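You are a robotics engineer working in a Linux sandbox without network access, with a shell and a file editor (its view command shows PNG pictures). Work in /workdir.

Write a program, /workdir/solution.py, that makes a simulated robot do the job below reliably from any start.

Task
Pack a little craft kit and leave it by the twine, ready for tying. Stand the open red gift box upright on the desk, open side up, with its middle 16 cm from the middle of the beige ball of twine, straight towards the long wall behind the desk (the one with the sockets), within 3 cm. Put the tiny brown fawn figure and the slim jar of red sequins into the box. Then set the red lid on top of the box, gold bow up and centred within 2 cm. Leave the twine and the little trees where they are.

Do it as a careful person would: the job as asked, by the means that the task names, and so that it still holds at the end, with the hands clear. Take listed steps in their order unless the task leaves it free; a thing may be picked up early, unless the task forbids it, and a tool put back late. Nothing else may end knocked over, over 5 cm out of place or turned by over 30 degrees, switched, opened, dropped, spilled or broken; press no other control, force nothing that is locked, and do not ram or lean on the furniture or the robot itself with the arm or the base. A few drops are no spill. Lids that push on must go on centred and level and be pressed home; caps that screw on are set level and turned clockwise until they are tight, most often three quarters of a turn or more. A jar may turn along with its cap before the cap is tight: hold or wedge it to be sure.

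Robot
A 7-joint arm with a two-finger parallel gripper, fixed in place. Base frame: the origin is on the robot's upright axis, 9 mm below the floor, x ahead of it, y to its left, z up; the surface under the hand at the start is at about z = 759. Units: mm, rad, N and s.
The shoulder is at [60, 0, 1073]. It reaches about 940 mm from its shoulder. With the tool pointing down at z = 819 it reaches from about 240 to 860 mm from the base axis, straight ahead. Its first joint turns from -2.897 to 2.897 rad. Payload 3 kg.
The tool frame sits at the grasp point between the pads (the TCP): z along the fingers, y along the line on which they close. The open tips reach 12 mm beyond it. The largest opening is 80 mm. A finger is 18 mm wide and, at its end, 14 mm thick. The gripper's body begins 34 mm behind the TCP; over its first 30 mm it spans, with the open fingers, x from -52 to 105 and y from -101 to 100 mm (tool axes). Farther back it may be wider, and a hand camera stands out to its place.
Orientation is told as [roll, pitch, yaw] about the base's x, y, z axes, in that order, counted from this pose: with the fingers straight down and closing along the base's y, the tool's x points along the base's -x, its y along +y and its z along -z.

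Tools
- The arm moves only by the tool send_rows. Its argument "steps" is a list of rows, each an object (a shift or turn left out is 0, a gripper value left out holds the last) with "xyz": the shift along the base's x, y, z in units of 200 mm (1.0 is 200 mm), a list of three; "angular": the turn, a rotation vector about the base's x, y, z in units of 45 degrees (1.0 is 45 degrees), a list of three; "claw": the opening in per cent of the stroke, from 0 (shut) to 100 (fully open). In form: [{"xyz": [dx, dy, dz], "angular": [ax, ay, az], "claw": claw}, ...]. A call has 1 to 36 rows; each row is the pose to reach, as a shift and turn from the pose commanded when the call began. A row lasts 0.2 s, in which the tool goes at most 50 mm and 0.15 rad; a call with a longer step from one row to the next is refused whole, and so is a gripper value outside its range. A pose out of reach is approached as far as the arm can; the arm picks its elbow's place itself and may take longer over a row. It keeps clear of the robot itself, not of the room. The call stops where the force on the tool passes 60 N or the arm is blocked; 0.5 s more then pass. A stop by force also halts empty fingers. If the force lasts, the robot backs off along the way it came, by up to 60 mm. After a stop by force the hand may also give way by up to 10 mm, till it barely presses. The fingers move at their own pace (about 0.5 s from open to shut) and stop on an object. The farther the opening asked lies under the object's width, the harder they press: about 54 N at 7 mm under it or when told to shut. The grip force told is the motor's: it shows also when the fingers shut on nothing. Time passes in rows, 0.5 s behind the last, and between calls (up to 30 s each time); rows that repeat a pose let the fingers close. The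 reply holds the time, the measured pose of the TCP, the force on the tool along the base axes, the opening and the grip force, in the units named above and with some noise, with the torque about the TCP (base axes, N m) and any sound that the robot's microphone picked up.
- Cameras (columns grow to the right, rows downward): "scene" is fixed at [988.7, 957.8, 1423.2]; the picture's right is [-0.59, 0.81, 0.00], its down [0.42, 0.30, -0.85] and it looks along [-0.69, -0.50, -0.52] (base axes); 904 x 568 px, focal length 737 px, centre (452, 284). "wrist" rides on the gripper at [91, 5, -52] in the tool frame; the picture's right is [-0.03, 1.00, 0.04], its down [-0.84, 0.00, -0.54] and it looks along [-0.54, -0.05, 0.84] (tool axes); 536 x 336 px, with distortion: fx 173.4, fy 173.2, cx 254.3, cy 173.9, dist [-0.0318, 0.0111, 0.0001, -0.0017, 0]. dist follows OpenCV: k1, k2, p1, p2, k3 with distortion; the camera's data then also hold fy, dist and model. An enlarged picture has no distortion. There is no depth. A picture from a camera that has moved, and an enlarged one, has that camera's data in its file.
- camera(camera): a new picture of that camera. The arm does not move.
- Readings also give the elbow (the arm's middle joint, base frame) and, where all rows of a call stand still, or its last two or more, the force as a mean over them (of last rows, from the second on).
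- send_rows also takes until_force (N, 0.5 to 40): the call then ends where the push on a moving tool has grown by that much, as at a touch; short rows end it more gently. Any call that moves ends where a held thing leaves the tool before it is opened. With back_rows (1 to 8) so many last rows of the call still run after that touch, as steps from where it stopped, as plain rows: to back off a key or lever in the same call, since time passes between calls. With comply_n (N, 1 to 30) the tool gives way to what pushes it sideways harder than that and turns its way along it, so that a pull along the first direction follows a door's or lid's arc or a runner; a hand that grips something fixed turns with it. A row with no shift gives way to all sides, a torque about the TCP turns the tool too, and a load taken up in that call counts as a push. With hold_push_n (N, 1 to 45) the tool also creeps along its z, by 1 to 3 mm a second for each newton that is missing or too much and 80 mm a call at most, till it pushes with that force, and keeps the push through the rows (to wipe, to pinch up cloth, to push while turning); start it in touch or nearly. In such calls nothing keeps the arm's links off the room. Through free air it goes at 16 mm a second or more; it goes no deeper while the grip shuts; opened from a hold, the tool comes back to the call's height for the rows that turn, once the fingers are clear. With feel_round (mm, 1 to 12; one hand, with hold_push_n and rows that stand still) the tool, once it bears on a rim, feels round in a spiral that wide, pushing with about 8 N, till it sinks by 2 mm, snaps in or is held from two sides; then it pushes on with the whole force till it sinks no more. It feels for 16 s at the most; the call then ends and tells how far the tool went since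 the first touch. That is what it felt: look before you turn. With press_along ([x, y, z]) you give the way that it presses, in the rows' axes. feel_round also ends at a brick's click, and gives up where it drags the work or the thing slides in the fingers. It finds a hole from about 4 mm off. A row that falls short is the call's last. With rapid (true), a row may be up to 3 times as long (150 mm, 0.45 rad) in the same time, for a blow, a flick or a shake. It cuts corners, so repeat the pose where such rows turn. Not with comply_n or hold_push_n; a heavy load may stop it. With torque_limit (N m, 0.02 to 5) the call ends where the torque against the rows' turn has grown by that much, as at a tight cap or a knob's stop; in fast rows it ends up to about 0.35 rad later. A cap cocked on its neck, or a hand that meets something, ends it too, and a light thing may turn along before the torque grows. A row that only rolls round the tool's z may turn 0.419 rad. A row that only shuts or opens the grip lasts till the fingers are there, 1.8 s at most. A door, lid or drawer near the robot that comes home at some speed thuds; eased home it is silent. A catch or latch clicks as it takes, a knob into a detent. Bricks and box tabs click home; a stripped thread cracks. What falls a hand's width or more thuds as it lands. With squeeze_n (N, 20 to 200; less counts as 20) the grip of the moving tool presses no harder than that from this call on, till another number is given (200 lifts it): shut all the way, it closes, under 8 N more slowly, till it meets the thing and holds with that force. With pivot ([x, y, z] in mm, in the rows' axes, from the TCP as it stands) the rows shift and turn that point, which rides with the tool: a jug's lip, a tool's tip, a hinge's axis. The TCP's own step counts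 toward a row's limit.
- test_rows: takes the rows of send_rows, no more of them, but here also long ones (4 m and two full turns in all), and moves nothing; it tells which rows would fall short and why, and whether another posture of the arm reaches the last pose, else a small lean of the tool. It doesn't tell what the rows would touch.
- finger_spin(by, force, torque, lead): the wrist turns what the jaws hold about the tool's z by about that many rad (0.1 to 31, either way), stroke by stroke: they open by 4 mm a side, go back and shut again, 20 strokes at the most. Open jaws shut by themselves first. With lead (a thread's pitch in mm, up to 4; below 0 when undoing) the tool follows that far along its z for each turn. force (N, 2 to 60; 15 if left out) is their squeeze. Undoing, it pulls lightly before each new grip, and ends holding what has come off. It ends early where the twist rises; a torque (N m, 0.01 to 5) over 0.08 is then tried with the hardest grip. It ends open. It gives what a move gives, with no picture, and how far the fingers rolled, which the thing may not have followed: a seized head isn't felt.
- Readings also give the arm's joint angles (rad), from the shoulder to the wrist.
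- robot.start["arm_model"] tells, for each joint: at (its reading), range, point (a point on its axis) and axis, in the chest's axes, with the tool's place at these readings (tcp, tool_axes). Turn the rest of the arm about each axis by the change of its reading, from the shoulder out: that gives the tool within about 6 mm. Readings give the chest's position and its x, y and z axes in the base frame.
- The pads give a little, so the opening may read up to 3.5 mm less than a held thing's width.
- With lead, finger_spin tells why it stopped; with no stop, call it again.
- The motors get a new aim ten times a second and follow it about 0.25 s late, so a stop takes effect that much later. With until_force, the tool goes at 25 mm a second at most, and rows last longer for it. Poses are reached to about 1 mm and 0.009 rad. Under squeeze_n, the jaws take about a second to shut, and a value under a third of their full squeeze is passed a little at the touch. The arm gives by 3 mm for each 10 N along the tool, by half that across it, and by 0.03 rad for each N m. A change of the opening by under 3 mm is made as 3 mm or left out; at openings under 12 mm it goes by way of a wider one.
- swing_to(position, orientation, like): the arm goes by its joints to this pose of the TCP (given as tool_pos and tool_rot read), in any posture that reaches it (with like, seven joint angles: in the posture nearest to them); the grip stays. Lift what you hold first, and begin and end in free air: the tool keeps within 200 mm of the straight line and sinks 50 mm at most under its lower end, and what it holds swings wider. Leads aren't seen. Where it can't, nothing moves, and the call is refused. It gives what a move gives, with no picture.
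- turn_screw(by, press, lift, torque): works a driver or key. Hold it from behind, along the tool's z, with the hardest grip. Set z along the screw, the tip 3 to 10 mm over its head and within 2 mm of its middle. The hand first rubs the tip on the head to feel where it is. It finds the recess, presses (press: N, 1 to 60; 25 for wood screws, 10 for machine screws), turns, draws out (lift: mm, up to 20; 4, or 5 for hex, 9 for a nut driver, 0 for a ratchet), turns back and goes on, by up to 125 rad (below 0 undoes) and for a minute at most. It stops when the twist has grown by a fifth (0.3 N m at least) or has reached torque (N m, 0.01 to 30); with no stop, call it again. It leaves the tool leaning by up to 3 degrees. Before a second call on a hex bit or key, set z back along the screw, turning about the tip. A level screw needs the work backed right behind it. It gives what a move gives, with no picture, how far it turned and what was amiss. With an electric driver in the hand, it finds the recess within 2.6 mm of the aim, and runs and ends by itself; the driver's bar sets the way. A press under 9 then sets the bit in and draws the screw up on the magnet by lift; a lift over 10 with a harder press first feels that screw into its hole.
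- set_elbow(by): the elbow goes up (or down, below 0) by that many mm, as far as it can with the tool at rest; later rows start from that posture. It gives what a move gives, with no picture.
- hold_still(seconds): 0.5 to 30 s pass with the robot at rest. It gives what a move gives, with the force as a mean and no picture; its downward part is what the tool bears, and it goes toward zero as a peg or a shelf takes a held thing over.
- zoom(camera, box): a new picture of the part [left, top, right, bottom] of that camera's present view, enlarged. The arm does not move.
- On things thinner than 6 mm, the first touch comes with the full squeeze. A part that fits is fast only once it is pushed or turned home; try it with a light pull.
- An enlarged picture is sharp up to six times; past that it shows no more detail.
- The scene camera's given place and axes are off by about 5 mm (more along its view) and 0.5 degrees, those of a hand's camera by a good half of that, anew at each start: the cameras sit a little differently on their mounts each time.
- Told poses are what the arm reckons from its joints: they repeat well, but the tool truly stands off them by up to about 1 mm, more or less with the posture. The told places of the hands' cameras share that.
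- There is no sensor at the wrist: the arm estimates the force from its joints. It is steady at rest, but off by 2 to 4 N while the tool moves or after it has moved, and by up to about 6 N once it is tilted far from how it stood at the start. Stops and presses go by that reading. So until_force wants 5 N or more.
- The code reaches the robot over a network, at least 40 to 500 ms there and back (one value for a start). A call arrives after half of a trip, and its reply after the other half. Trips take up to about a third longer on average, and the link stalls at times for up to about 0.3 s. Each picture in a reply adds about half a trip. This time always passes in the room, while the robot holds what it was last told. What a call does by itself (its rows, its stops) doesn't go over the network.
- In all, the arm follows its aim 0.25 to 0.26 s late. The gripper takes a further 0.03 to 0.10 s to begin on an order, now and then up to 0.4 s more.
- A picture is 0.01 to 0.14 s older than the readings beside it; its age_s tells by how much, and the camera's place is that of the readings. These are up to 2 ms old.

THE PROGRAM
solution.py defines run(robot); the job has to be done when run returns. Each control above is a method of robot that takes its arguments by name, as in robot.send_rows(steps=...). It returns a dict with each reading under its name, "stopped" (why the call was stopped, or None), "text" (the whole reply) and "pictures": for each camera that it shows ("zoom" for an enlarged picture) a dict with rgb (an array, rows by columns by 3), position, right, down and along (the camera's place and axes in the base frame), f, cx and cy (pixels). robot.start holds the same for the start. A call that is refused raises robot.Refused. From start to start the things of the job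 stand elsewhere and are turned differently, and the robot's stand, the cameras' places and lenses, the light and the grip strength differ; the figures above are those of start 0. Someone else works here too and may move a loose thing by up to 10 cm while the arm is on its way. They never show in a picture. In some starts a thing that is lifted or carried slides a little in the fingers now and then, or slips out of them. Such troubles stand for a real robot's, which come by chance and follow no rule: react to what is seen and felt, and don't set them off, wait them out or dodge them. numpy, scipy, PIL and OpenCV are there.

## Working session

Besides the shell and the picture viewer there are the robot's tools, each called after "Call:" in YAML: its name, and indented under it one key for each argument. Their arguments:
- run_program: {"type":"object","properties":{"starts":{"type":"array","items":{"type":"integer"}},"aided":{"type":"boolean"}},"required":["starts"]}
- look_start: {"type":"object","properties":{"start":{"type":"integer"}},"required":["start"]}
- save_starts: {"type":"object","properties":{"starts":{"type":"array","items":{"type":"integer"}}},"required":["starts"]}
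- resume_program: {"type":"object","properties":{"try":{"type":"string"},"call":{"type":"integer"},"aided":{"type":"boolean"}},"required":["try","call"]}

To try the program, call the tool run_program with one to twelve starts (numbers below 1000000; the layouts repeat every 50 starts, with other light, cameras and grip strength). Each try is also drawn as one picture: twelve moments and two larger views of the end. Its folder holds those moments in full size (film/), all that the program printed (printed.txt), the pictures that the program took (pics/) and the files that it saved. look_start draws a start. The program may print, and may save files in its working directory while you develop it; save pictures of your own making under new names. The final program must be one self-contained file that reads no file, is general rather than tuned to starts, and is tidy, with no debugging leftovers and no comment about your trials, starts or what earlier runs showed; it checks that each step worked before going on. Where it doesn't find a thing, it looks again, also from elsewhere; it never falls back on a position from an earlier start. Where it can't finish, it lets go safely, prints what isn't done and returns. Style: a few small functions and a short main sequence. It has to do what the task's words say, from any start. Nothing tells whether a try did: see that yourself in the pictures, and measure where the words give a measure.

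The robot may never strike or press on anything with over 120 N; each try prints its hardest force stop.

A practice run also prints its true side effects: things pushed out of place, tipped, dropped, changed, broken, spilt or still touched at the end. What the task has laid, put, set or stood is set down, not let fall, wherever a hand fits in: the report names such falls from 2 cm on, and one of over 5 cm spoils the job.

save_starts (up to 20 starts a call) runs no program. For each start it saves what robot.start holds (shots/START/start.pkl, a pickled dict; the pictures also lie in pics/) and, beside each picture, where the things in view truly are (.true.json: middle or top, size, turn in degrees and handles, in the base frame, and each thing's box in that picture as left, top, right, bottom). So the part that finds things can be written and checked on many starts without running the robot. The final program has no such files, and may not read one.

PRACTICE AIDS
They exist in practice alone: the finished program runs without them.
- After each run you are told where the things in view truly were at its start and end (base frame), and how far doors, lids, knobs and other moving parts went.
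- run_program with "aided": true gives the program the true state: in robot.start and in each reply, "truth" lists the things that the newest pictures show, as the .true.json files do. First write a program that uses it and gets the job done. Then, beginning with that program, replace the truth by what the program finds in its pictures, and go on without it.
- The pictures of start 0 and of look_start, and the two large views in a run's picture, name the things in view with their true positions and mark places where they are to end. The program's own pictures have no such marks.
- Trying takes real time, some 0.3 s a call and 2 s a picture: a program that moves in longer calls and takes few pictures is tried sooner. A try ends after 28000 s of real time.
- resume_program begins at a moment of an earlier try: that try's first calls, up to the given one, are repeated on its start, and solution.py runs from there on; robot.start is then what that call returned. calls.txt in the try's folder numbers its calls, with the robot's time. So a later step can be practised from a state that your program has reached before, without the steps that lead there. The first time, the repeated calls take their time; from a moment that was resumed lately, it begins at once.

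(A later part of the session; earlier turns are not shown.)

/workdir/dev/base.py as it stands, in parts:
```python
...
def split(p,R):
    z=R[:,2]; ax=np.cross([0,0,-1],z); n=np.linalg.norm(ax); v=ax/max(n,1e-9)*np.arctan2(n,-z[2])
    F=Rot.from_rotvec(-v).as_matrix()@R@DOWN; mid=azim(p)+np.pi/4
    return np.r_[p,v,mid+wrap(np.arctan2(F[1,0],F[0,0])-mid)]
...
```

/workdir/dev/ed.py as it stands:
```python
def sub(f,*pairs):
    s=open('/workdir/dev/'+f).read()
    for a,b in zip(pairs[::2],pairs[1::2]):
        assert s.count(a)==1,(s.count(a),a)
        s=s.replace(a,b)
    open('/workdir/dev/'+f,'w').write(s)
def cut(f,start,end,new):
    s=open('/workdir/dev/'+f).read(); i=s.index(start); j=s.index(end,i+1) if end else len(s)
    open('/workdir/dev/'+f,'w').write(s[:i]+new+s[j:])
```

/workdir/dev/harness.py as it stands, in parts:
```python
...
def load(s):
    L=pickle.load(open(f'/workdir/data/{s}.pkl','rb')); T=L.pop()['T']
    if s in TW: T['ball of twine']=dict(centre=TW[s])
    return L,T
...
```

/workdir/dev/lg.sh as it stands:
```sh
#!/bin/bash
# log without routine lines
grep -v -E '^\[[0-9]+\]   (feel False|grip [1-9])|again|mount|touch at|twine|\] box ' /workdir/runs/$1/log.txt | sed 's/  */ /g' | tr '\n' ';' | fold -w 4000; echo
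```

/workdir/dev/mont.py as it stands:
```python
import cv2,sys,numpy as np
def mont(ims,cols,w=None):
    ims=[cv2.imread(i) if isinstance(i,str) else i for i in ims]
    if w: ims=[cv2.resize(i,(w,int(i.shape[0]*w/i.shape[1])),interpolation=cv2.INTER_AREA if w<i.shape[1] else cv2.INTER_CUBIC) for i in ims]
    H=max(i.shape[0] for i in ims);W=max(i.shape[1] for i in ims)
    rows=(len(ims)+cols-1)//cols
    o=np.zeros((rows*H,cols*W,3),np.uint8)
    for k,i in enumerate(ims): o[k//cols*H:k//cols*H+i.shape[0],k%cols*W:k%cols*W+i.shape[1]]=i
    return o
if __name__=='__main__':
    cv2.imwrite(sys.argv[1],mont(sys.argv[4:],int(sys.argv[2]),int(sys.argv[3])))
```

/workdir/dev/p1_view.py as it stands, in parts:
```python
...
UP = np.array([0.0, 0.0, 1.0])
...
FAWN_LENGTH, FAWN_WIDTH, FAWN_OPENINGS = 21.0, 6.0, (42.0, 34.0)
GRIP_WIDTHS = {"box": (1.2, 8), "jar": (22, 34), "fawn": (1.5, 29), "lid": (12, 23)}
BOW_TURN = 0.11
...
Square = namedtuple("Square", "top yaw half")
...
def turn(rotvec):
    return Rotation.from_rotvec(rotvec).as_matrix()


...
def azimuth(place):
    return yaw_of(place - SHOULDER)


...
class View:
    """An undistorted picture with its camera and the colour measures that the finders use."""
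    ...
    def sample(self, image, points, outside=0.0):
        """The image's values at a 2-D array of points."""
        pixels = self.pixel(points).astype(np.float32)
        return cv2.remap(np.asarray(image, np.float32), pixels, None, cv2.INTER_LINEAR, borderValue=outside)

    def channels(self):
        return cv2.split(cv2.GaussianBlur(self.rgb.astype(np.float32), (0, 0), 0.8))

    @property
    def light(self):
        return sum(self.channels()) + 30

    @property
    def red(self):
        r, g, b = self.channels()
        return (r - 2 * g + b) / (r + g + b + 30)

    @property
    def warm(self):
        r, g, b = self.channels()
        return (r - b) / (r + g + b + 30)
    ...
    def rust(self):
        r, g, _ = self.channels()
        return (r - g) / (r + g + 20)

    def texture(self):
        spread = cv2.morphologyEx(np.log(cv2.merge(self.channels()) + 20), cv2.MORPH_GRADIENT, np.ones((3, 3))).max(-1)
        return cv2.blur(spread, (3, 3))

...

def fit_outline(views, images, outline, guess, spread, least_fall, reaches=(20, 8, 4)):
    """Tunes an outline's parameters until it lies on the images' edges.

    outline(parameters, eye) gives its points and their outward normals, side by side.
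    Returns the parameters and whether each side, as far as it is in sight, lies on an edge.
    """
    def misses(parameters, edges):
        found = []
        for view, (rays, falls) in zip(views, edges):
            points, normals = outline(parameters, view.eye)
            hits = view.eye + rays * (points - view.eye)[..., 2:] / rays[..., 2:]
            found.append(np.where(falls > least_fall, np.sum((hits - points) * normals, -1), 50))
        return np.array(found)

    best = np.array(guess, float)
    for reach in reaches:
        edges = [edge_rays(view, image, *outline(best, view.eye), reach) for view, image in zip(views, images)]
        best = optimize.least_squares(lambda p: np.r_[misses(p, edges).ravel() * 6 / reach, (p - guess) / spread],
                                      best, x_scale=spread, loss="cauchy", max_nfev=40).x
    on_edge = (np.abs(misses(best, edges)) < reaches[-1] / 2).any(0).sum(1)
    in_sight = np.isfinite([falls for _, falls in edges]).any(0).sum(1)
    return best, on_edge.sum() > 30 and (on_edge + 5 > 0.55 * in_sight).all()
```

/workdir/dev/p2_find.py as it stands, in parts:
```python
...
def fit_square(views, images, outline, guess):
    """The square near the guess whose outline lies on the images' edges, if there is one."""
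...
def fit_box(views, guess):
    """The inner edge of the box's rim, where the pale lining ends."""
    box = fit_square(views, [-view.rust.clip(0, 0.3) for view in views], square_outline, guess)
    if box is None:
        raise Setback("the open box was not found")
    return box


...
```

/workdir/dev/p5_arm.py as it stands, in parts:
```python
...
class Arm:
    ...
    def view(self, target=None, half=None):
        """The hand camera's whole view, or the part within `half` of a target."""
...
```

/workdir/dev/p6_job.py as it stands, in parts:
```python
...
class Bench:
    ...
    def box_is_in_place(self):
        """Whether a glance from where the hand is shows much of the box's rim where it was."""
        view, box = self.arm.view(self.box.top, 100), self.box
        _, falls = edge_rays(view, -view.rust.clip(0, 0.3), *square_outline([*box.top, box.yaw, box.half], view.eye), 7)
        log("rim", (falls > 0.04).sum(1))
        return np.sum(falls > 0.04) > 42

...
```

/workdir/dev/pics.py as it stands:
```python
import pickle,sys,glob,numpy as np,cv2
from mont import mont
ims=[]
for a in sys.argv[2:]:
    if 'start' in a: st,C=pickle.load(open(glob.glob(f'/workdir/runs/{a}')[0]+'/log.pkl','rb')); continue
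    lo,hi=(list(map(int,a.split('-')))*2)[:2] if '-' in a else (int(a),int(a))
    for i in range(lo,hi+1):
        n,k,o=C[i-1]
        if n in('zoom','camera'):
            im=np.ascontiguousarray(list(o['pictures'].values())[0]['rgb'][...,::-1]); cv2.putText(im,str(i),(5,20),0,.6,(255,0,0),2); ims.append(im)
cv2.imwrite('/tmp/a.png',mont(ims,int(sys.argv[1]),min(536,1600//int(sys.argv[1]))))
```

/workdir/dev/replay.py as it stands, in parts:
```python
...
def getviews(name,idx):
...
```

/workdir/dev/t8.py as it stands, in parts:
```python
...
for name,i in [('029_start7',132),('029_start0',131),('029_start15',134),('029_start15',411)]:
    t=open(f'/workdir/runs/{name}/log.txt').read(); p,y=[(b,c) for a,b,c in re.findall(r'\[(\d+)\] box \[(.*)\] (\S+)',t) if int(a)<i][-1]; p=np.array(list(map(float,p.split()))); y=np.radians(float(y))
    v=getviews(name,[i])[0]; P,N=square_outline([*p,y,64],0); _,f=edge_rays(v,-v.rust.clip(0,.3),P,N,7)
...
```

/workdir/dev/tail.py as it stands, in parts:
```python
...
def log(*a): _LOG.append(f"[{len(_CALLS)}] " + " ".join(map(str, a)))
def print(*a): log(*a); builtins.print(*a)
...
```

Call:
run_program:
  starts: [15,58,64,65]

```text
start 15: the program ran to its end; ended at 926 s after 528 calls; force stops 0; side effects: none; picture: runs/038_start15/film.png
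truly, at the start (base frame, mm): gift box middle [344.0, 502.0, 792.0], turned -39.0 degrees; craft desk top [656.0, 1086.0, 743.0], turned 46.0 degrees; fawn figurine middle [29.0, 902.0, 757.0], turned -134.0 degrees; sequin jar middle [76.0, 886.0, 781.0], turned 56.0 degrees; box lid middle [656.0, 391.0, 769.0], turned -113.0 degrees
truly, at the end (base frame, mm): gift box middle [467.0, 728.0, 792.0], turned -43.0 degrees; craft desk top [656.0, 1086.0, 743.0], turned 46.0 degrees; box lid middle [467.0, 728.0, 840.0], turned -133.0 degrees; ball of twine middle [575.0, 615.0, 779.0], turned 46.0 degrees; pine pick middle [322.0, 681.0, 761.0], turned 63.0 degrees; white glue pot middle [618.0, 760.0, 766.0], turned 46.0 degrees; glitter snowflake middle [358.0, 758.0, 744.0], turned -143.0 degrees; sponge middle [497.0, 843.0, 760.0]; pine pick middle [290.0, 736.0, 761.0], turned 46.0 degrees; pine pick middle [261.0, 651.0, 760.0], turned 46.0 degrees; glitter snowflake middle [382.0, 830.0, 746.0], turned 29.0 degrees; glitter snowflake middle [311.0, 780.0, 747.0], turned 14.0 degrees; glitter snowflake middle [340.0, 812.0, 746.0], turned -145.0 degrees; pine pick middle [238.0, 708.0, 760.0], turned 46.0 degrees; glitter snowflake middle [292.0, 796.0, 747.0], turned 47.0 degrees; glitter snowflake middle [319.0, 835.0, 748.0], turned 14.0 degrees
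Setback: a thing slipped out of the fingers.
Setback: the fingers missed the lid.
Setback: the fingers missed the lid.
Setback: a thing slipped out of the fingers.
The kit is packed.

start 58: the program ran to its end; ended at 1148 s after 592 calls; force stops 0; side effects: none; picture: runs/038_start58/film.png
truly, at the start (base frame, mm): gift box middle [263.0, 412.0, 804.0], turned -105.0 degrees; craft desk top [658.0, 1074.0, 756.0], turned 45.0 degrees; fawn figurine middle [34.0, 899.0, 769.0], turned 64.0 degrees; sequin jar middle [82.0, 872.0, 794.0], turned 49.0 degrees; box lid middle [450.0, 225.0, 781.0], turned 116.0 degrees; pom-pom zip bag middle [130.0, 550.0, 759.0]; berry zip bag middle [39.0, 615.0, 759.0]; white pom-pom middle [165.0, 567.0, 761.0], turned 45.0 degrees; tall green bottle-brush tree middle [-32.0, 704.0, 809.0], turned 45.0 degrees; neon yellow pom-pom middle [173.0, 561.0, 761.0], turned 45.0 degrees
truly, at the end (base frame, mm): gift box middle [407.0, 578.0, 804.0], turned -136.0 degrees; craft desk top [658.0, 1074.0, 756.0], turned 45.0 degrees; box lid middle [408.0, 578.0, 852.0], turned 45.0 degrees; ball of twine middle [511.0, 465.0, 792.0], turned 45.0 degrees; pine pick middle [296.0, 675.0, 772.0], turned 45.0 degrees; pine pick middle [254.0, 647.0, 773.0], turned 45.0 degrees; glitter snowflake middle [332.0, 750.0, 758.0], turned -141.0 degrees; pine pick middle [286.0, 731.0, 773.0], turned 45.0 degrees; white glue pot middle [613.0, 749.0, 778.0], turned 45.0 degrees; white pom-pom middle [188.0, 550.0, 761.0], turned 45.0 degrees; pine pick middle [210.0, 670.0, 773.0], turned 45.0 degrees; pine pick middle [233.0, 705.0, 772.0], turned 45.0 degrees; glitter snowflake middle [392.0, 802.0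, 757.0], turned 67.0 degrees; glitter snowflake middle [307.0, 774.0, 759.0], turned 13.0 degrees; neon yellow pom-pom middle [173.0, 561.0, 761.0], turned 45.0 degrees; glitter snowflake middle [336.0, 806.0, 759.0], turned -146.0 degrees
Setback: the fingers missed the fawn.
Setback: the fingers missed the fawn.
The kit is packed.

start 64: the program ran to its end; ended at 480 s after 285 calls; force stops 0; side effects: none; picture: runs/038_start64/film.png
truly, at the start (base frame, mm): gift box middle [345.0, 405.0, 798.0], turned 33.0 degrees; craft desk top [640.0, 1026.0, 750.0], turned 42.0 degrees; fawn figurine middle [102.0, 889.0, 764.0], turned 157.0 degrees; sequin jar middle [45.0, 848.0, 788.0], turned 42.0 degrees; box lid middle [551.0, 241.0, 775.0], turned -127.0 degrees; pom-pom zip bag middle [91.0, 524.0, 753.0]; light green pom-pom middle [113.0, 550.0, 755.0], turned 42.0 degrees; tinsel pipe cleaner middle [76.0, 602.0, 756.0]; neon yellow pom-pom middle [134.0, 533.0, 755.0], turned 42.0 degrees; white pom-pom middle [121.0, 482.0, 755.0], turned 42.0 degrees; white pom-pom middle [127.0, 490.0, 754.0], turned 42.0 degrees; white pom-pom middle [133.0, 497.0, 754.0], turned 42.0 degrees; white pom-pom middle [115.0, 473.0, 754.0], turned 42.0 degrees; white pom-pom middle [138.0, 505.0, 755.0], turned 43.0 degrees; white pom-pom middle [109.0, 464.0, 754.0], turned 42.0 degrees; tinsel pipe cleaner middle [74.0, 600.0, 752.0]
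truly, at the end (base frame, mm): gift box middle [453.0, 633.0, 798.0], turned 42.0 degrees; craft desk top [640.0, 1026.0, 750.0], turned 42.0 degrees; box lid middle [453.0, 633.0, 846.0], turned -138.0 degrees; ball of twine middle [551.0, 517.0, 782.0], turned 42.0 degrees; white glue pot middle [582.0, 703.0, 772.0], turned 42.0 degrees; sponge middle [435.0, 821.0, 766.0]; glitter snowflake middle [301.0, 715.0, 752.0], turned -143.0 degrees; pine pick middle [262.0, 642.0, 767.0], turned 42.0 degrees; pine pick middle [254.0, 698.0, 768.0], turned 42.0 degrees; glitter snowflake middle [307.0, 772.0, 753.0], turned -148.0 degrees; glitter snowflake middle [277.0, 741.0, 753.0], turned 11.0 degrees; pine pick middle [219.0, 616.0, 766.0], turned 42.0 degrees; glitter snowflake middle [288.0, 795.0, 754.0], turned 11.0 degrees; glitter snowflake middle [259.0, 759.0, 753.0], turned 44.0 degrees; pine pick middle [200.0, 674.0, 766.0], turned 42.0 degrees; glitter snowflake middle [270.0, 805.0, 751.0], turned -141.0 degrees
Setback: the fingers missed the lid.
The kit is packed.

start 65: the program ran to its end; ended at 1265 s after 794 calls; force stops 0; side effects: none; picture: runs/038_start65/film.png
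truly, at the start (base frame, mm): gift box middle [344.0, 502.0, 792.0], turned -39.0 degrees; craft desk top [656.0, 1086.0, 743.0], turned 46.0 degrees; fawn figurine middle [29.0, 902.0, 757.0], turned -134.0 degrees; sequin jar middle [76.0, 886.0, 781.0], turned 56.0 degrees; box lid middle [656.0, 391.0, 769.0], turned -113.0 degrees; white pom-pom middle [159.0, 494.0, 749.0], turned 46.0 degrees; white pom-pom middle [166.0, 503.0, 748.0], turned 46.0 degrees; white pom-pom middle [171.0, 512.0, 748.0], turned 46.0 degrees; white pom-pom middle [177.0, 520.0, 748.0], turned 46.0 degrees; white pom-pom middle [182.0, 528.0, 748.0], turned 46.0 degrees; white pom-pom middle [156.0, 503.0, 748.0], turned 46.0 degrees; white pom-pom middle [161.0, 511.0, 748.0], turned 46.0 degrees; white pom-pom middle [187.0, 536.0, 748.0], turned 46.0 degrees; white pom-pom middle [167.0, 520.0, 748.0], turned 46.0 degrees; white pom-pom middle [192.0, 544.0, 748.0], turned 46.0 degrees; white pom-pom middle [172.0, 529.0, 748.0], turned 46.0 degrees
truly, at the end (base frame, mm): gift box middle [457.0, 725.0, 792.0], turned -45.0 degrees; craft desk top [656.0, 1086.0, 743.0], turned 46.0 degrees; fawn figurine middle [22.0, 834.0, 747.0], turned -70.0 degrees; sequin jar middle [454.0, 711.0, 785.0], turned 11.0 degrees; box lid middle [656.0, 391.0, 769.0], turned -113.0 degrees; sequin jar cap middle [454.0, 711.0, 821.0], turned 11.0 degrees; ball of twine middle [575.0, 615.0, 779.0], turned 46.0 degrees; pine pick middle [322.0, 681.0, 761.0], turned 63.0 degrees; white glue pot middle [618.0, 760.0, 766.0], turned 46.0 degrees; glitter snowflake middle [358.0, 758.0, 744.0], turned -143.0 degrees; sponge middle [497.0, 843.0, 760.0]; pine pick middle [290.0, 736.0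, 761.0], turned 46.0 degrees; pine pick middle [261.0, 651.0, 760.0], turned 46.0 degrees; glitter snowflake middle [382.0, 830.0, 746.0], turned 29.0 degrees; glitter snowflake middle [311.0, 780.0, 747.0], turned 14.0 degrees; glitter snowflake middle [340.0, 812.0, 746.0], turned -145.0 degrees
Setback: the open box was not found.
Setback: the open box was not found.
Setback: the open box was not found.
Setback: the open box was not found.
Setback: the open box was not found.
Setback: the open box was not found.
Setback: the open box was not found.
Setback: the fingers missed the jar.
Setback: the open box was not found.
Setback: the fingers missed the jar.
Setback: the open box was not found.
Setback: the open box was not found.
Not done: put the fawn into the box; set the lid on the box.
```

```bash
cd /workdir/dev && cat > rk.sh <<'E'
#!/bin/bash
for r in /workdir/runs/$1*; do echo -n "${r##*_}: "; grep -hE "cand.* 21.0|roomy|stroke|grasp gap|Setback|grip 0" $r/log.txt | sed -E 's/  */ /g; s/ mid.*along/ al/; s/stroke.*tilt/s/; s/cand.*close/c/; s/grasp //; s/ 21.0$//; s/\. / /g' | sed -E '/ c |Setb/!s/^\[[0-9]+\] //' | tail -n +4 | tr '\n' ';' | cut -c1-1500; echo; done
E
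chmod +x rk.sh; ./rk.sh 038
```

```text
start15: [196] c 0.53 [284 36 16.] 52.0;gap -25.2 al 0.60;gap -22.6 al 0.55;roomy [166 64 16.] [10.2];s 18.0 to [241 43 16.];grip 0 27.6;[268] c 0.40 [238 19 4.] 86.0;gap -10.4 al 0.38;gap -12.2 al 0.38;roomy [150 58 4.] [11.5];s 25.0 to [195 31 4.];grip 0 27.4;[341] c 0.48 [202 37 4.] 126.0;gap 2.5 al 0.09;gap 2.5 al 0.12;grip 0 17.6;grip 0 0.0;grip 0 17.8;[395] Setback: a thing slipped out of the fingers.;grip 0 0.0;[424] Setback: the fingers missed the lid.;[443] Setback: the fingers missed the lid.;grip 0 17.8;[474] Setback: a thing slipped out of the fingers.;grip 0 17.8;

start58: [195] c 0.45 [286 41 16.] 69.0;gap -5.4 al 0.47;gap -5.6 al 0.47;roomy [163 57 16.] [9.3];s 22.0 to [242 45 16.];grip 0 27.5;[268] c 0.41 [243 25 4.] 172.0;gap -14.1 al 0.72;gap -13.3 al 0.73;roomy [150 64 4.] [8.3];s 23.0 to [201 39 4.];grip 0 27.5;[336] c 0.45 [196 40 4.] 166.0;gap -3.2 al 0.69;gap -2.8 al 0.70;roomy [113 82 4.] [12.1];s 13.0 to [155 58 4.];grip 0 27.5;[404] c 0.42 [158 58 4.] 80.0;gap 3.8 al 0.84;gap 3.5 al 0.83;grip 0 29.8;[414] Setback: the fingers missed the fawn.;[463] c 0.41 [154 58 4.] 80.0;gap 3.0 al 0.84;gap 3.4 al 0.85;grip 0 29.2;[473] Setback: the fingers missed the fawn.;[522] c 0.42 [153 57 4.] 74.0;gap 4.0 al 0.93;gap 4.0 al 0.92;grip 0 21.5;grip 0 0.0;grip 0 17.8;

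start64: [197] c 0.70 [361 93 16.] 160.0;gap 2.5 al 0.97;gap 2.5 al 0.97;grip 0 17.6;grip 0 0.0;grip 0 0.0;[243] Setback: the fingers missed the lid.;grip 0 17.6;

start65: [142] Setback: the open box was not found.;[163] Setback: the open box was not found.;gap 12.7 al 0.98;grip 0 27.6;[265] Setback: the open box was not found.;[286] Setback: the open box was not found.;[307] Setback: the open box was not found.;[364] c 0.58 [282 35 16.] 52.0;gap -20.7 al 0.57;gap -22.5 al 0.58;roomy [168 64 16.] [10.4];s 17.0 to [239 42 16.];grip 0 27.6;[436] c 0.44 [280 62 4.] 143.0;gap -5.6 al 0.71;gap -7.9 al 0.59;roomy [160 52 4.] [6.9];s 5.0 to [238 49 4.];grip 0 27.3;[508] c 0.43 [256 63 4.] 172.0;gap -7.9 al 0.90;gap -8.3 al 0.93;roomy [120 80 4.] [9.1];s 3.0 to [213 53 4.];grip 0 27.3;[580] c 0.42 [238 75 4.] 92.0;gap -7.5 al 0.35;gap -7.5 al 0.45;roomy [153 57 4.] [6.9];s 10.0 to [196 75 4.];grip 0 27.0;[653] c 0.41 [231 81 4.] 97.0;gap -10.3 al 0.57;gap -10.3 al 0.17;roomy [161 58 4.] [6.];s 27.0 to [215 85 4.];grip 0 0.0;[662] Setback: the fingers missed the jar.;[683] Setback: the open box was not found.;[740] c 0.41 [231 81 4.] 103.0;gap -9.4 al 0.61;gap -11.2 al 0.01;roomy [156 57 4.] [6.4];s 30.0 to [215 84 4.];grip 0 0.0;[749] Setback: the fingers missed the jar.;[770] Setback: the open box was not found.;[791] Setback: the open box was not found.;
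```

```bash
cd /workdir/dev && grep -E "refind|box|mount" /workdir/runs/038_start65/log.txt | head -24 | tr '\n' ';'; python3 pics.py 3 038_start65 56-64 76-82 120-142
```

```text
[44] mount [3.684, -4.18, 2.136, -0.007, 0.001, 0.002] desk 741.2 45.6;[54] mount [3.684, -4.18, -0.138, -0.007, 0.001, 0.002] desk 742.7 45.6;[62] box [337.2 505.9 841.2] 53.0;[82] refind the open box was not found;[92] Setback: the open box was not found.;[103] box [458.6 723.5 840.3] 45.6;[111] refind the open box was not found;[121] Setback: the open box was not found.;[132] refind the open box was not found;[142] Setback: the open box was not found.;[153] refind the open box was not found;[163] Setback: the open box was not found.;[174] refind the open box was not found;[184] box [458.9 723.8 840. ] 45.6;[255] refind the open box was not found;[265] Setback: the open box was not found.;[276] refind the open box was not found;[286] Setback: the open box was not found.;[297] refind the open box was not found;[307] Setback: the open box was not found.;[318] refind the open box was not found;[328] box [457.6 724.  840.8] 45.4;[673] refind the open box was not found;[683] Setback: the open box was not found.;
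```

View /tmp/a.png

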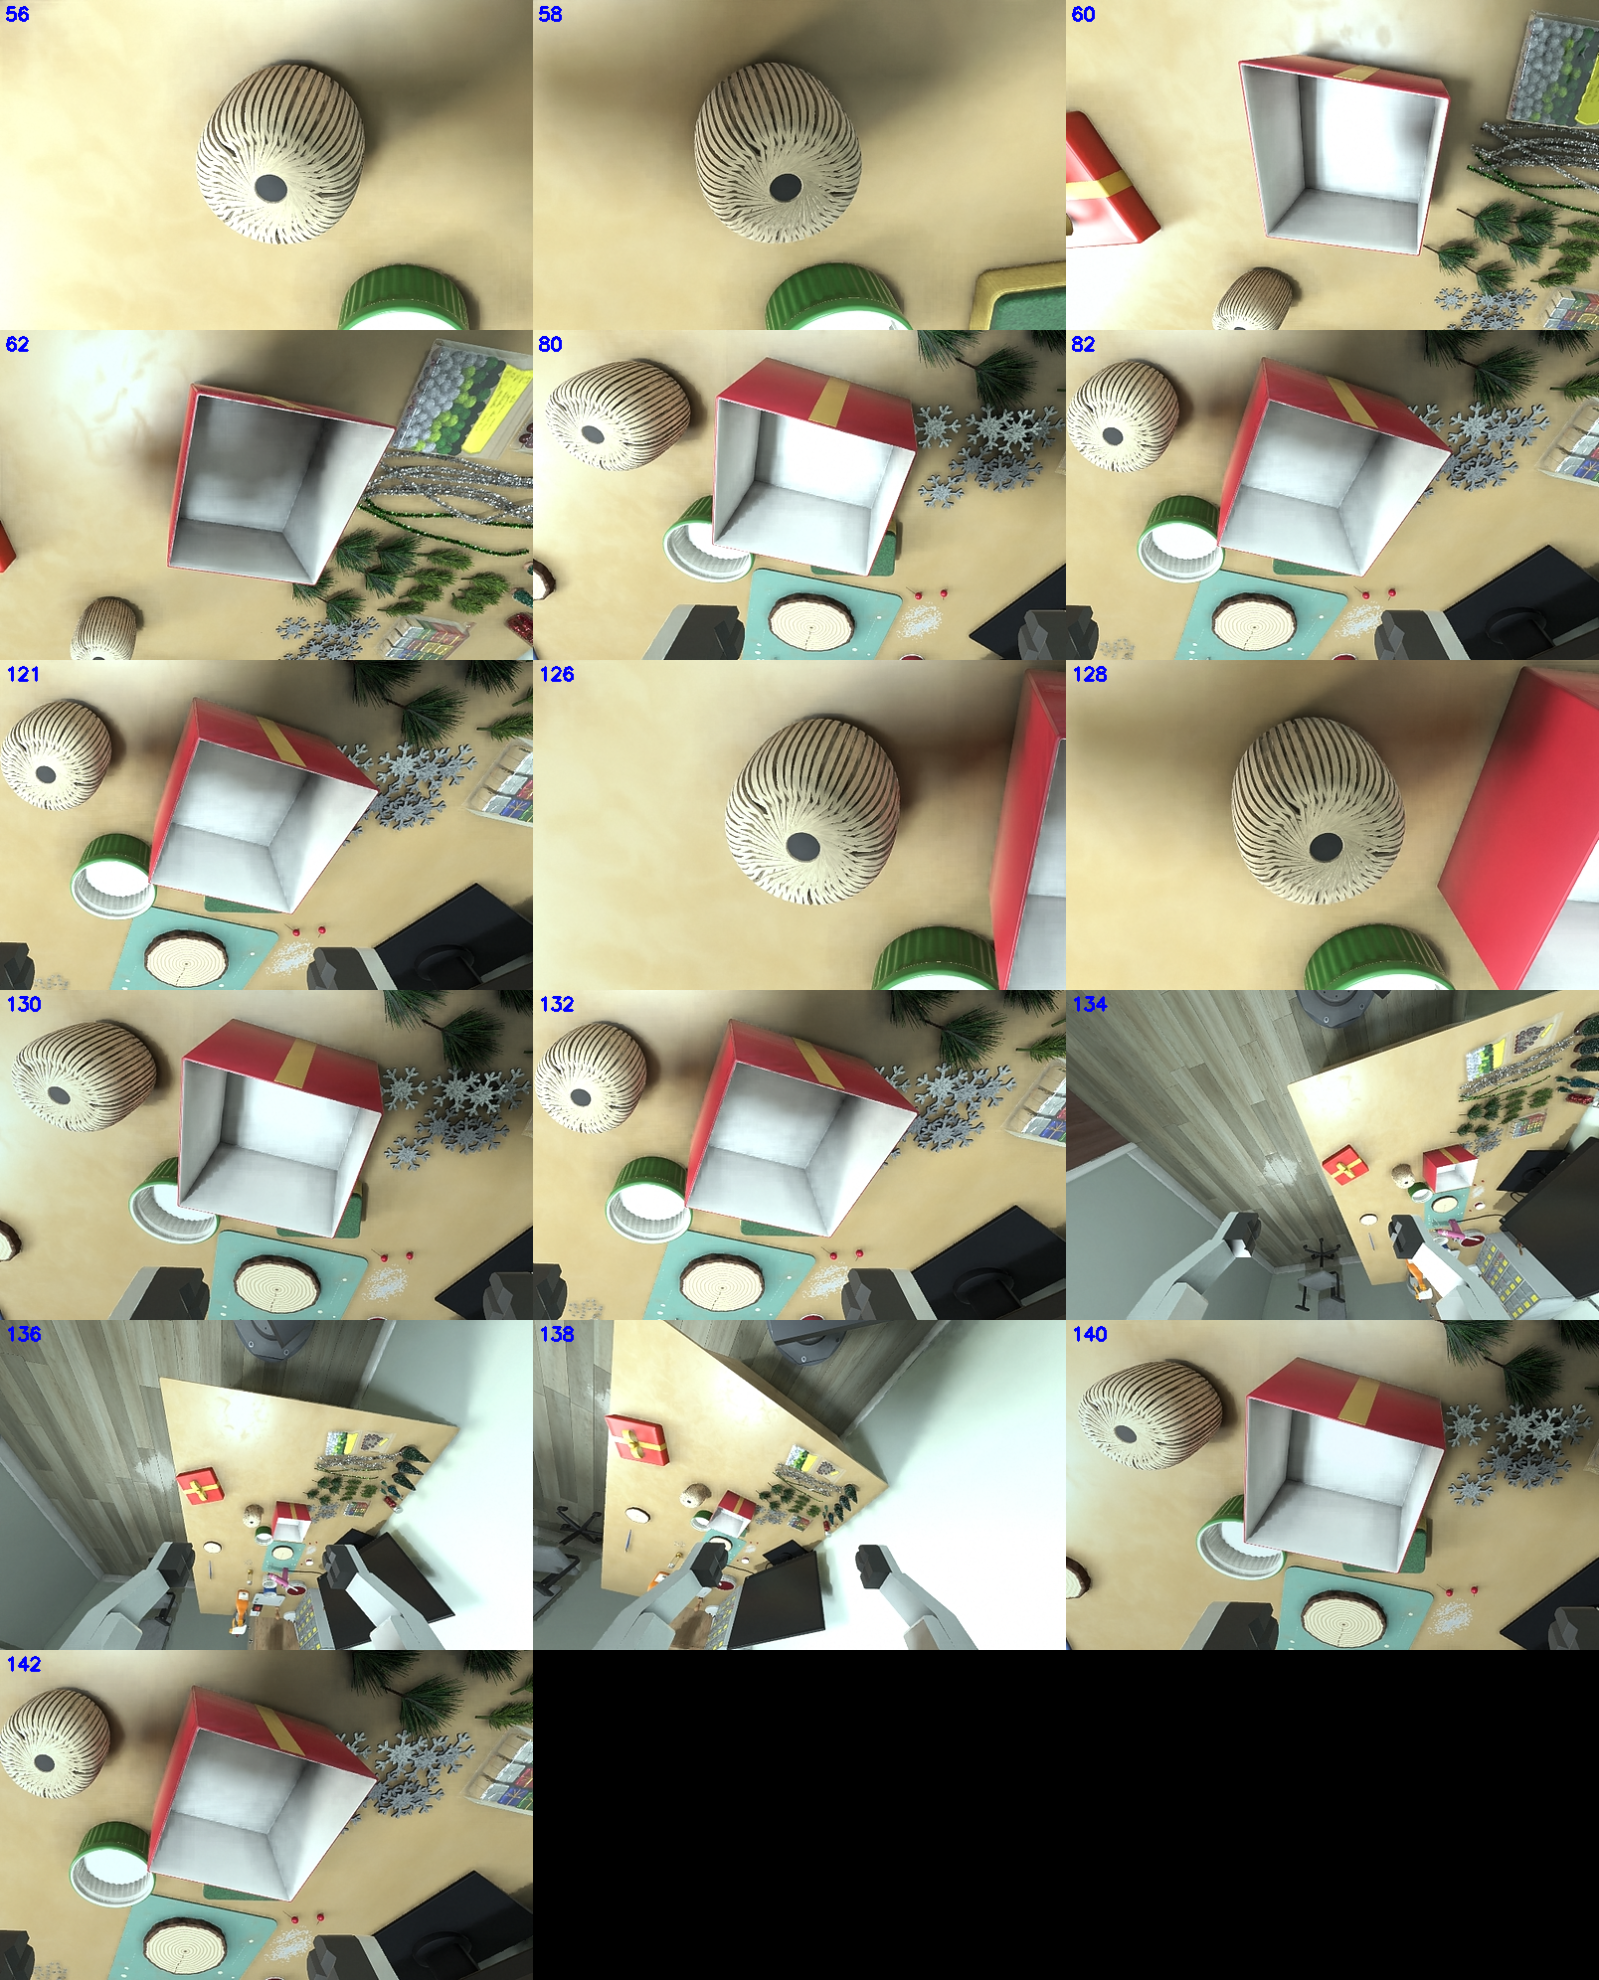

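```bash
cd /workdir/dev && cat > t13.py <<'E'
from replay import *
import re,os
if not os.path.exists('/workdir/data/boxes.pkl'):
    S=[]
    for r in sorted(glob.glob('/workdir/runs/029*')+glob.glob('/workdir/runs/03[278]*')):
        name=r.split('/')[-1]; t=open(r+'/log.txt').read()
        B=[(int(a),np.array(list(map(float,b.split()))),np.radians(float(c))) for a,b,c in re.findall(r'\[(\d+)\] box \[(.*)\] (\S+)',t)]
        B=[B[0],B[1],B[-1]]
        if '65' in name: B+=[(i,*B[1][1:]) for i in (82,92,111,132,142)]
        V=getviews(name,[i for b in B for i in range(b[0]-4,b[0]+1)])
        for i,p,y in B: S.append((name,i,p,y,[v.__dict__ for v in V if v.i<=i][-2:]))
    pickle.dump(S,open('/workdir/data/boxes.pkl','wb'))
S=pickle.load(open('/workdir/data/boxes.pkl','rb'))
def mk(d): o=View.__new__(View); o.__dict__=d; return o
src=open('p1_view.py').read(); src=src[src.index('def fit_outline'):].replace('return best, on_edge.sum()','fit_outline.n=on_edge; return best, on_edge.sum()'); exec(src)
VAR={'old':lambda v:-v.rust.clip(0,.3),'sum':lambda v:-(abs(v.rust)+abs(v.warm)).clip(0,.3),'hyp':lambda v:-np.hypot(v.rust,v.warm).clip(0,.2),'mix':lambda v:-(abs(v.rust)+v.warm/2).clip(-1,.3)}
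R={k:[] for k in VAR}
for name,i,p,y,V in S:
    V=list(map(mk,V))
    for k,f in VAR.items():
        q=fit_square(V,[f(v) for v in V],square_outline,Square(p+[5,-4,2],y+.05,64))
        R[k].append([fit_outline.n.min(),*(np.r_[(q.top-p)@turn(azimuth(p)*UP),q.half] if q else [np.nan]*4)])
for k in VAR:
    a=np.array(R[k]); print(k,'fails',np.isnan(a[:,1]).sum(),'of',len(a),'min on-edge',np.sort(a[:,0])[:10],'mean',np.nanmean(a[:,1:],0),'sd',np.nanstd(a[:,1:],0),'max',np.nanmax(abs(a[:,1:4]),0))
E
OMP_NUM_THREADS=1 python3 t13.py
```

```text
Traceback (most recent call last):
  File "/workdir/dev/t13.py", line 22, in <module>
    R[k].append([fit_outline.n.min(),*(np.r_[(q.top-p)@turn(azimuth(p)*UP),q.half] if q else [np.nan]*4)])
                 ^^^^^^^^^^^^^
AttributeError: 'function' object has no attribute 'n'
```

```bash
cd /workdir/dev && sed -i 's/; exec(src)/; import harness; exec(src,harness.__dict__); fit_outline=harness.fit_outline/' t13.py && OMP_NUM_THREADS=1 python3 t13.py
```

```text
old fails 5 of 77 min on-edge [ 7.  8.  9. 10. 11. 12. 12. 18. 18. 18.] mean [-0.01  0.02 -0.   63.96] sd [0.08 0.08 0.05 0.15] max [0.16 0.18 0.14]
sum fails 0 of 77 min on-edge [22. 24. 24. 24. 25. 26. 26. 27. 28. 28.] mean [-0.17  0.19  0.81 63.6 ] sd [0.28 0.13 0.3  0.31] max [0.93 0.48 1.47]
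hyp fails 0 of 77 min on-edge [21. 22. 22. 22. 22. 22. 23. 24. 24. 25.] mean [-0.17  0.21  0.87 63.55] sd [0.26 0.13 0.32 0.32] max [0.91 0.49 1.68]
mix fails 0 of 77 min on-edge [22. 22. 23. 23. 24. 24. 25. 25. 26. 27.] mean [-0.01  0.12  0.42 63.84] sd [0.15 0.1  0.22 0.21] max [0.48 0.33 1.17]
```

```bash
cd /workdir/dev && cat > /tmp/e.py <<'E'
from ed import *
sub('p1_view.py','''    def texture(self):''','''    @property
    def pale(self):
        return -np.minimum(np.abs(self.rust) + self.warm / 2, 0.3)

    def texture(self):''','"fawn": (1.5, 29)','"fawn": (1.5, 32)')
sub('p2_find.py','[-view.rust.clip(0, 0.3) for view in views]','[view.pale for view in views]')
sub('p6_job.py','-view.rust.clip(0, 0.3)','view.pale')
E
PYTHONPATH=$PYTHONPATH:. python3 /tmp/e.py; ./lg.sh 038_start15 | tr -d '\n' | grep -o '\[3[789][0-9]\] lidfit.*' | cut -c1-2500; grep stroke /workdir/runs/038_start65/log.txt; python3 calls.py 038_start65 594 612 | cut -c1-100;  python3 pics.py 4 038_start65 364 436 508 580 653 683 038_start15 398-405 425-432 444-452 475-482
```

```text
[374] lidfit 0.83 [655.05, 390.0, 771.54, 1.16, -0.07, 0.02];[374] lid [655. 390. 771.5] 66.6;[386] lidfit 0.85 [654.78, 389.98, 770.7, -1.97, -0.07, 0.03];[386] lid [654.8 390. 770.7] -113.1;[386] lid plan 8.5 [ 0.09 0.28 -0.96] -0.36;[392] feel True [ 0.9 -0.6 12.7];[394] grip 0 17.8;[395] Setback: a thing slipped out of the fingers.;[404] lidfit 0.85 [655.57, 395.15, 771.05, -2.01, -0.07, 0.03];[404] lid [655.6 395.1 771. ] -115.1;[416] lidfit 0.85 [655.41, 395.03, 770.66, -2.01, -0.07, 0.03];[416] lid [655.4 395. 770.7] -115.0;[416] lid plan 8.5 [ 0.09 0.28 -0.96] -0.33;[422] feel True [ 0.6 -0.3 12.9];[424] grip 0 0.0;[424] Setback: the fingers missed the lid.;[433] lidfit 0.81 [611.92, 354.32, 767.58, -1.98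, 0.1, -0.3];[433] lid [611.9 354.3 767.6] -113.6;[439] bare 170.0;[443] feel True [-0.6 -0.4 22.5];[443] Setback: the fingers missed the lid.;[452] lidfit 0.85 [604.43, 357.04, 772.06, 1.15, -0.07, 0.04];[452] lid [604.4 357. 772.1] 66.1;[464] lidfit 0.85 [605.02, 356.99, 770.52, -1.99, -0.07, 0.03];[464] lid [605. 357. 770.5] -114.0;[464] lid plan 8.5 [ 0.09 0.28 -0.96] -0.35;[470] feel True [ 0.1 -0.4 13. ];[472] grip 0 17.8;[474] Setback: a thing slipped out of the fingers.;[481] lidfit 0.32 [546.2, 424.99, 797.3, 3.85, 0.08, 0.51];[481] refind the lid was not found;[491] lidfit 0.84 [483.96, 528.46, 772.82, 0.72, 0.01, 0.06];[491] lid [484. 528.5 772.8] 41.5;[503] lidfit 0.86 [483.74, 528.35, 773.25, 0.72, -0.0, 0.06];[503] lid [483.7 528.3 773.3] 41.2;[503] lid plan 8.8 [ 0.2 0.22 -0.96] 0.09;[507] feel True [ 0.4 -0.2 13.2];[509] grip 0 17.8;[512] held [ 0.3 -0.6 2.4] -1.0 68.7;[521] feel True [-0.3 0.6 14.1];[528] lidfit 0.83 [465.55, 725.52, 843.97, 0.84, -0.01, 0.05];[528] lid [465.5 725.5 844. ] 48.4;[528] closed [6.9 0.5 6.2];[528] The kit is packed.;[528] rss 340 cpu 94;
[364] stroke [ 1.75 -0.12  0.8  -2.2  33.88 44.  ] [30.] [7.6 0.  1.4] tilt 17.0 to [239.  42.  16.]
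[436] stroke [ 1.69 -0.06  0.59 -2.65 34.   44.  ] [29.7] [7.8 0.  0.7] tilt 5.0 to [238.  49.   4.]
[508] stroke [ 1.89 -0.16  0.53 -2.57 34.   44.  ] [24.8] [6.1 0.  0.3] tilt 3.0 to [213.  53.   4.]
[580] stroke [-4.290e+00 -4.000e-02  4.200e-01 -2.340e+00  3.400e+01  4.196e+01] [26.8] [2.5 0.  1.4] tilt 10.0 to [196.  75.   4.]
[653] stroke [ 2.05  0.21  0.64 -2.11 34.   16.  ] [21.2] [2.5 0.  1.4] tilt 27.0 to [215.  85.   4.]
[740] stroke [-3.69  0.06  0.47 -2.12 34.   16.  ] [19.2] [2.5 0.  1.5] tilt 30.0 to [215.  84.   4.]
594 send_ 1 [ 0. -1.  0.] [156.9, 753.8, 972.9] w 27.0 F [0.6, 3.0, 1.4] q [1.3, 0.6, 0.1, 1.6, 0.1,
595 send_ 7 [-101.  100.    3.] [56.1, 853.4, 975.1] w 27.0 F [-0.1, 2.4, -0.5] q [1.5, 0.9, 0.1, 1.
596 send_ 7 [-18.  18. -20.] [37.8, 871.2, 955.7] w 27.0 F [-1.0, 1.8, 1.5] q [1.6, 1.1, 0.1, 0.8, -
597 send_ 24 [  -0.   -0. -115.] [37.4, 872.0, 840.5] w 27.0 F [-1.4, 2.6, 2.7] q [1.6, 1.3, 0.1, 0.
598 send_ 4 [  0.  -1. -20.] [37.6, 871.7, 825.1] w 27.0 F [0.9, 2.1, 7.1] q [1.6, 1.3, 0.1, 0.7, -0
599 send_ 1 [0. 0. 2.] [37.6, 871.2, 825.1] w 27.0 F [1.2, 2.5, 6.7] q [1.6, 1.3, 0.1, 0.7, -0.0, 0.
600 send_ 14 [-38. -39.   0.] [0.8, 833.3, 824.8] w 27.3 F [0.4, 1.9, 6.6] q [1.6, 1.1, 0.0, 1.2, -0
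601 send_ 7 [  3.   4. 135.] [3.5, 835.7, 956.2] w 27.3 F [0.7, 3.5, 2.8] q [1.6, 0.9, 0.0, 1.2, -0.
602 send_ 8 [ 119. -116.   16.] [121.8, 719.5, 973.4] w 27.3 F [-1.5, 1.9, 3.4] q [1.4, 0.5, 0.1, 1.
603 swing 0  [435.4, 694.7, 972.0] w 27.3 F [-0.5, 0.9, 1.1] q [1.2, 0.7, -0.1, 1.5, -0.2, 0.5, 0.4]
604 send_ 1 [  0.   0. -20.] [435.1, 694.9, 952.3] w 27.3 F [0.2, 1.5, 1.6] q [1.2, 0.7, -0.1, 1.6, 
606 send_ 26 [   0.   -0. -125.] [434.9, 694.4, 828.2] w 27.3 F [-1.8, 0.9, 3.1] q [1.2, 0.9, -0.2, 
607 send_ 2 0 [435.1, 694.3, 826.7] w 46.3 F [-1.8, 1.7, 1.1] q [1.2, 0.9, -0.2, 1.5, -0.2, 0.2, 0.5
608 send_ 5 [ 0.  0. 96.] [435.2, 695.1, 922.8] w 46.3 F [-1.2, 1.5, 0.5] q [1.2, 0.7, -0.1, 1.6, -0
609 send_ 2 0 [435.3, 695.2, 923.0] w 80.1 F [-1.7, 1.9, 1.1] q [1.2, 0.7, -0.1, 1.6, -0.2, 0.4, 0.5
610 send_ 3 [ 0.  0. 50.] [435.8, 694.5, 971.8] w 80.1 F [-0.9, 2.1, 1.4] q [1.2, 0.7, -0.1, 1.6, -0
611 swing 0  [384.0, 713.7, 972.3] w 80.1 F [-0.3, 1.7, 3.6] q [1.2, 0.6, -0.0, 1.6, -0.0, 0.3, -2.9
612 send_ 3 [ -0.  -0. -56.] [383.9, 713.7, 916.7] w 80.1 F [-0.4, 1.2, 3.0] q [1.1, 0.7, -0.0, 1.6,
```

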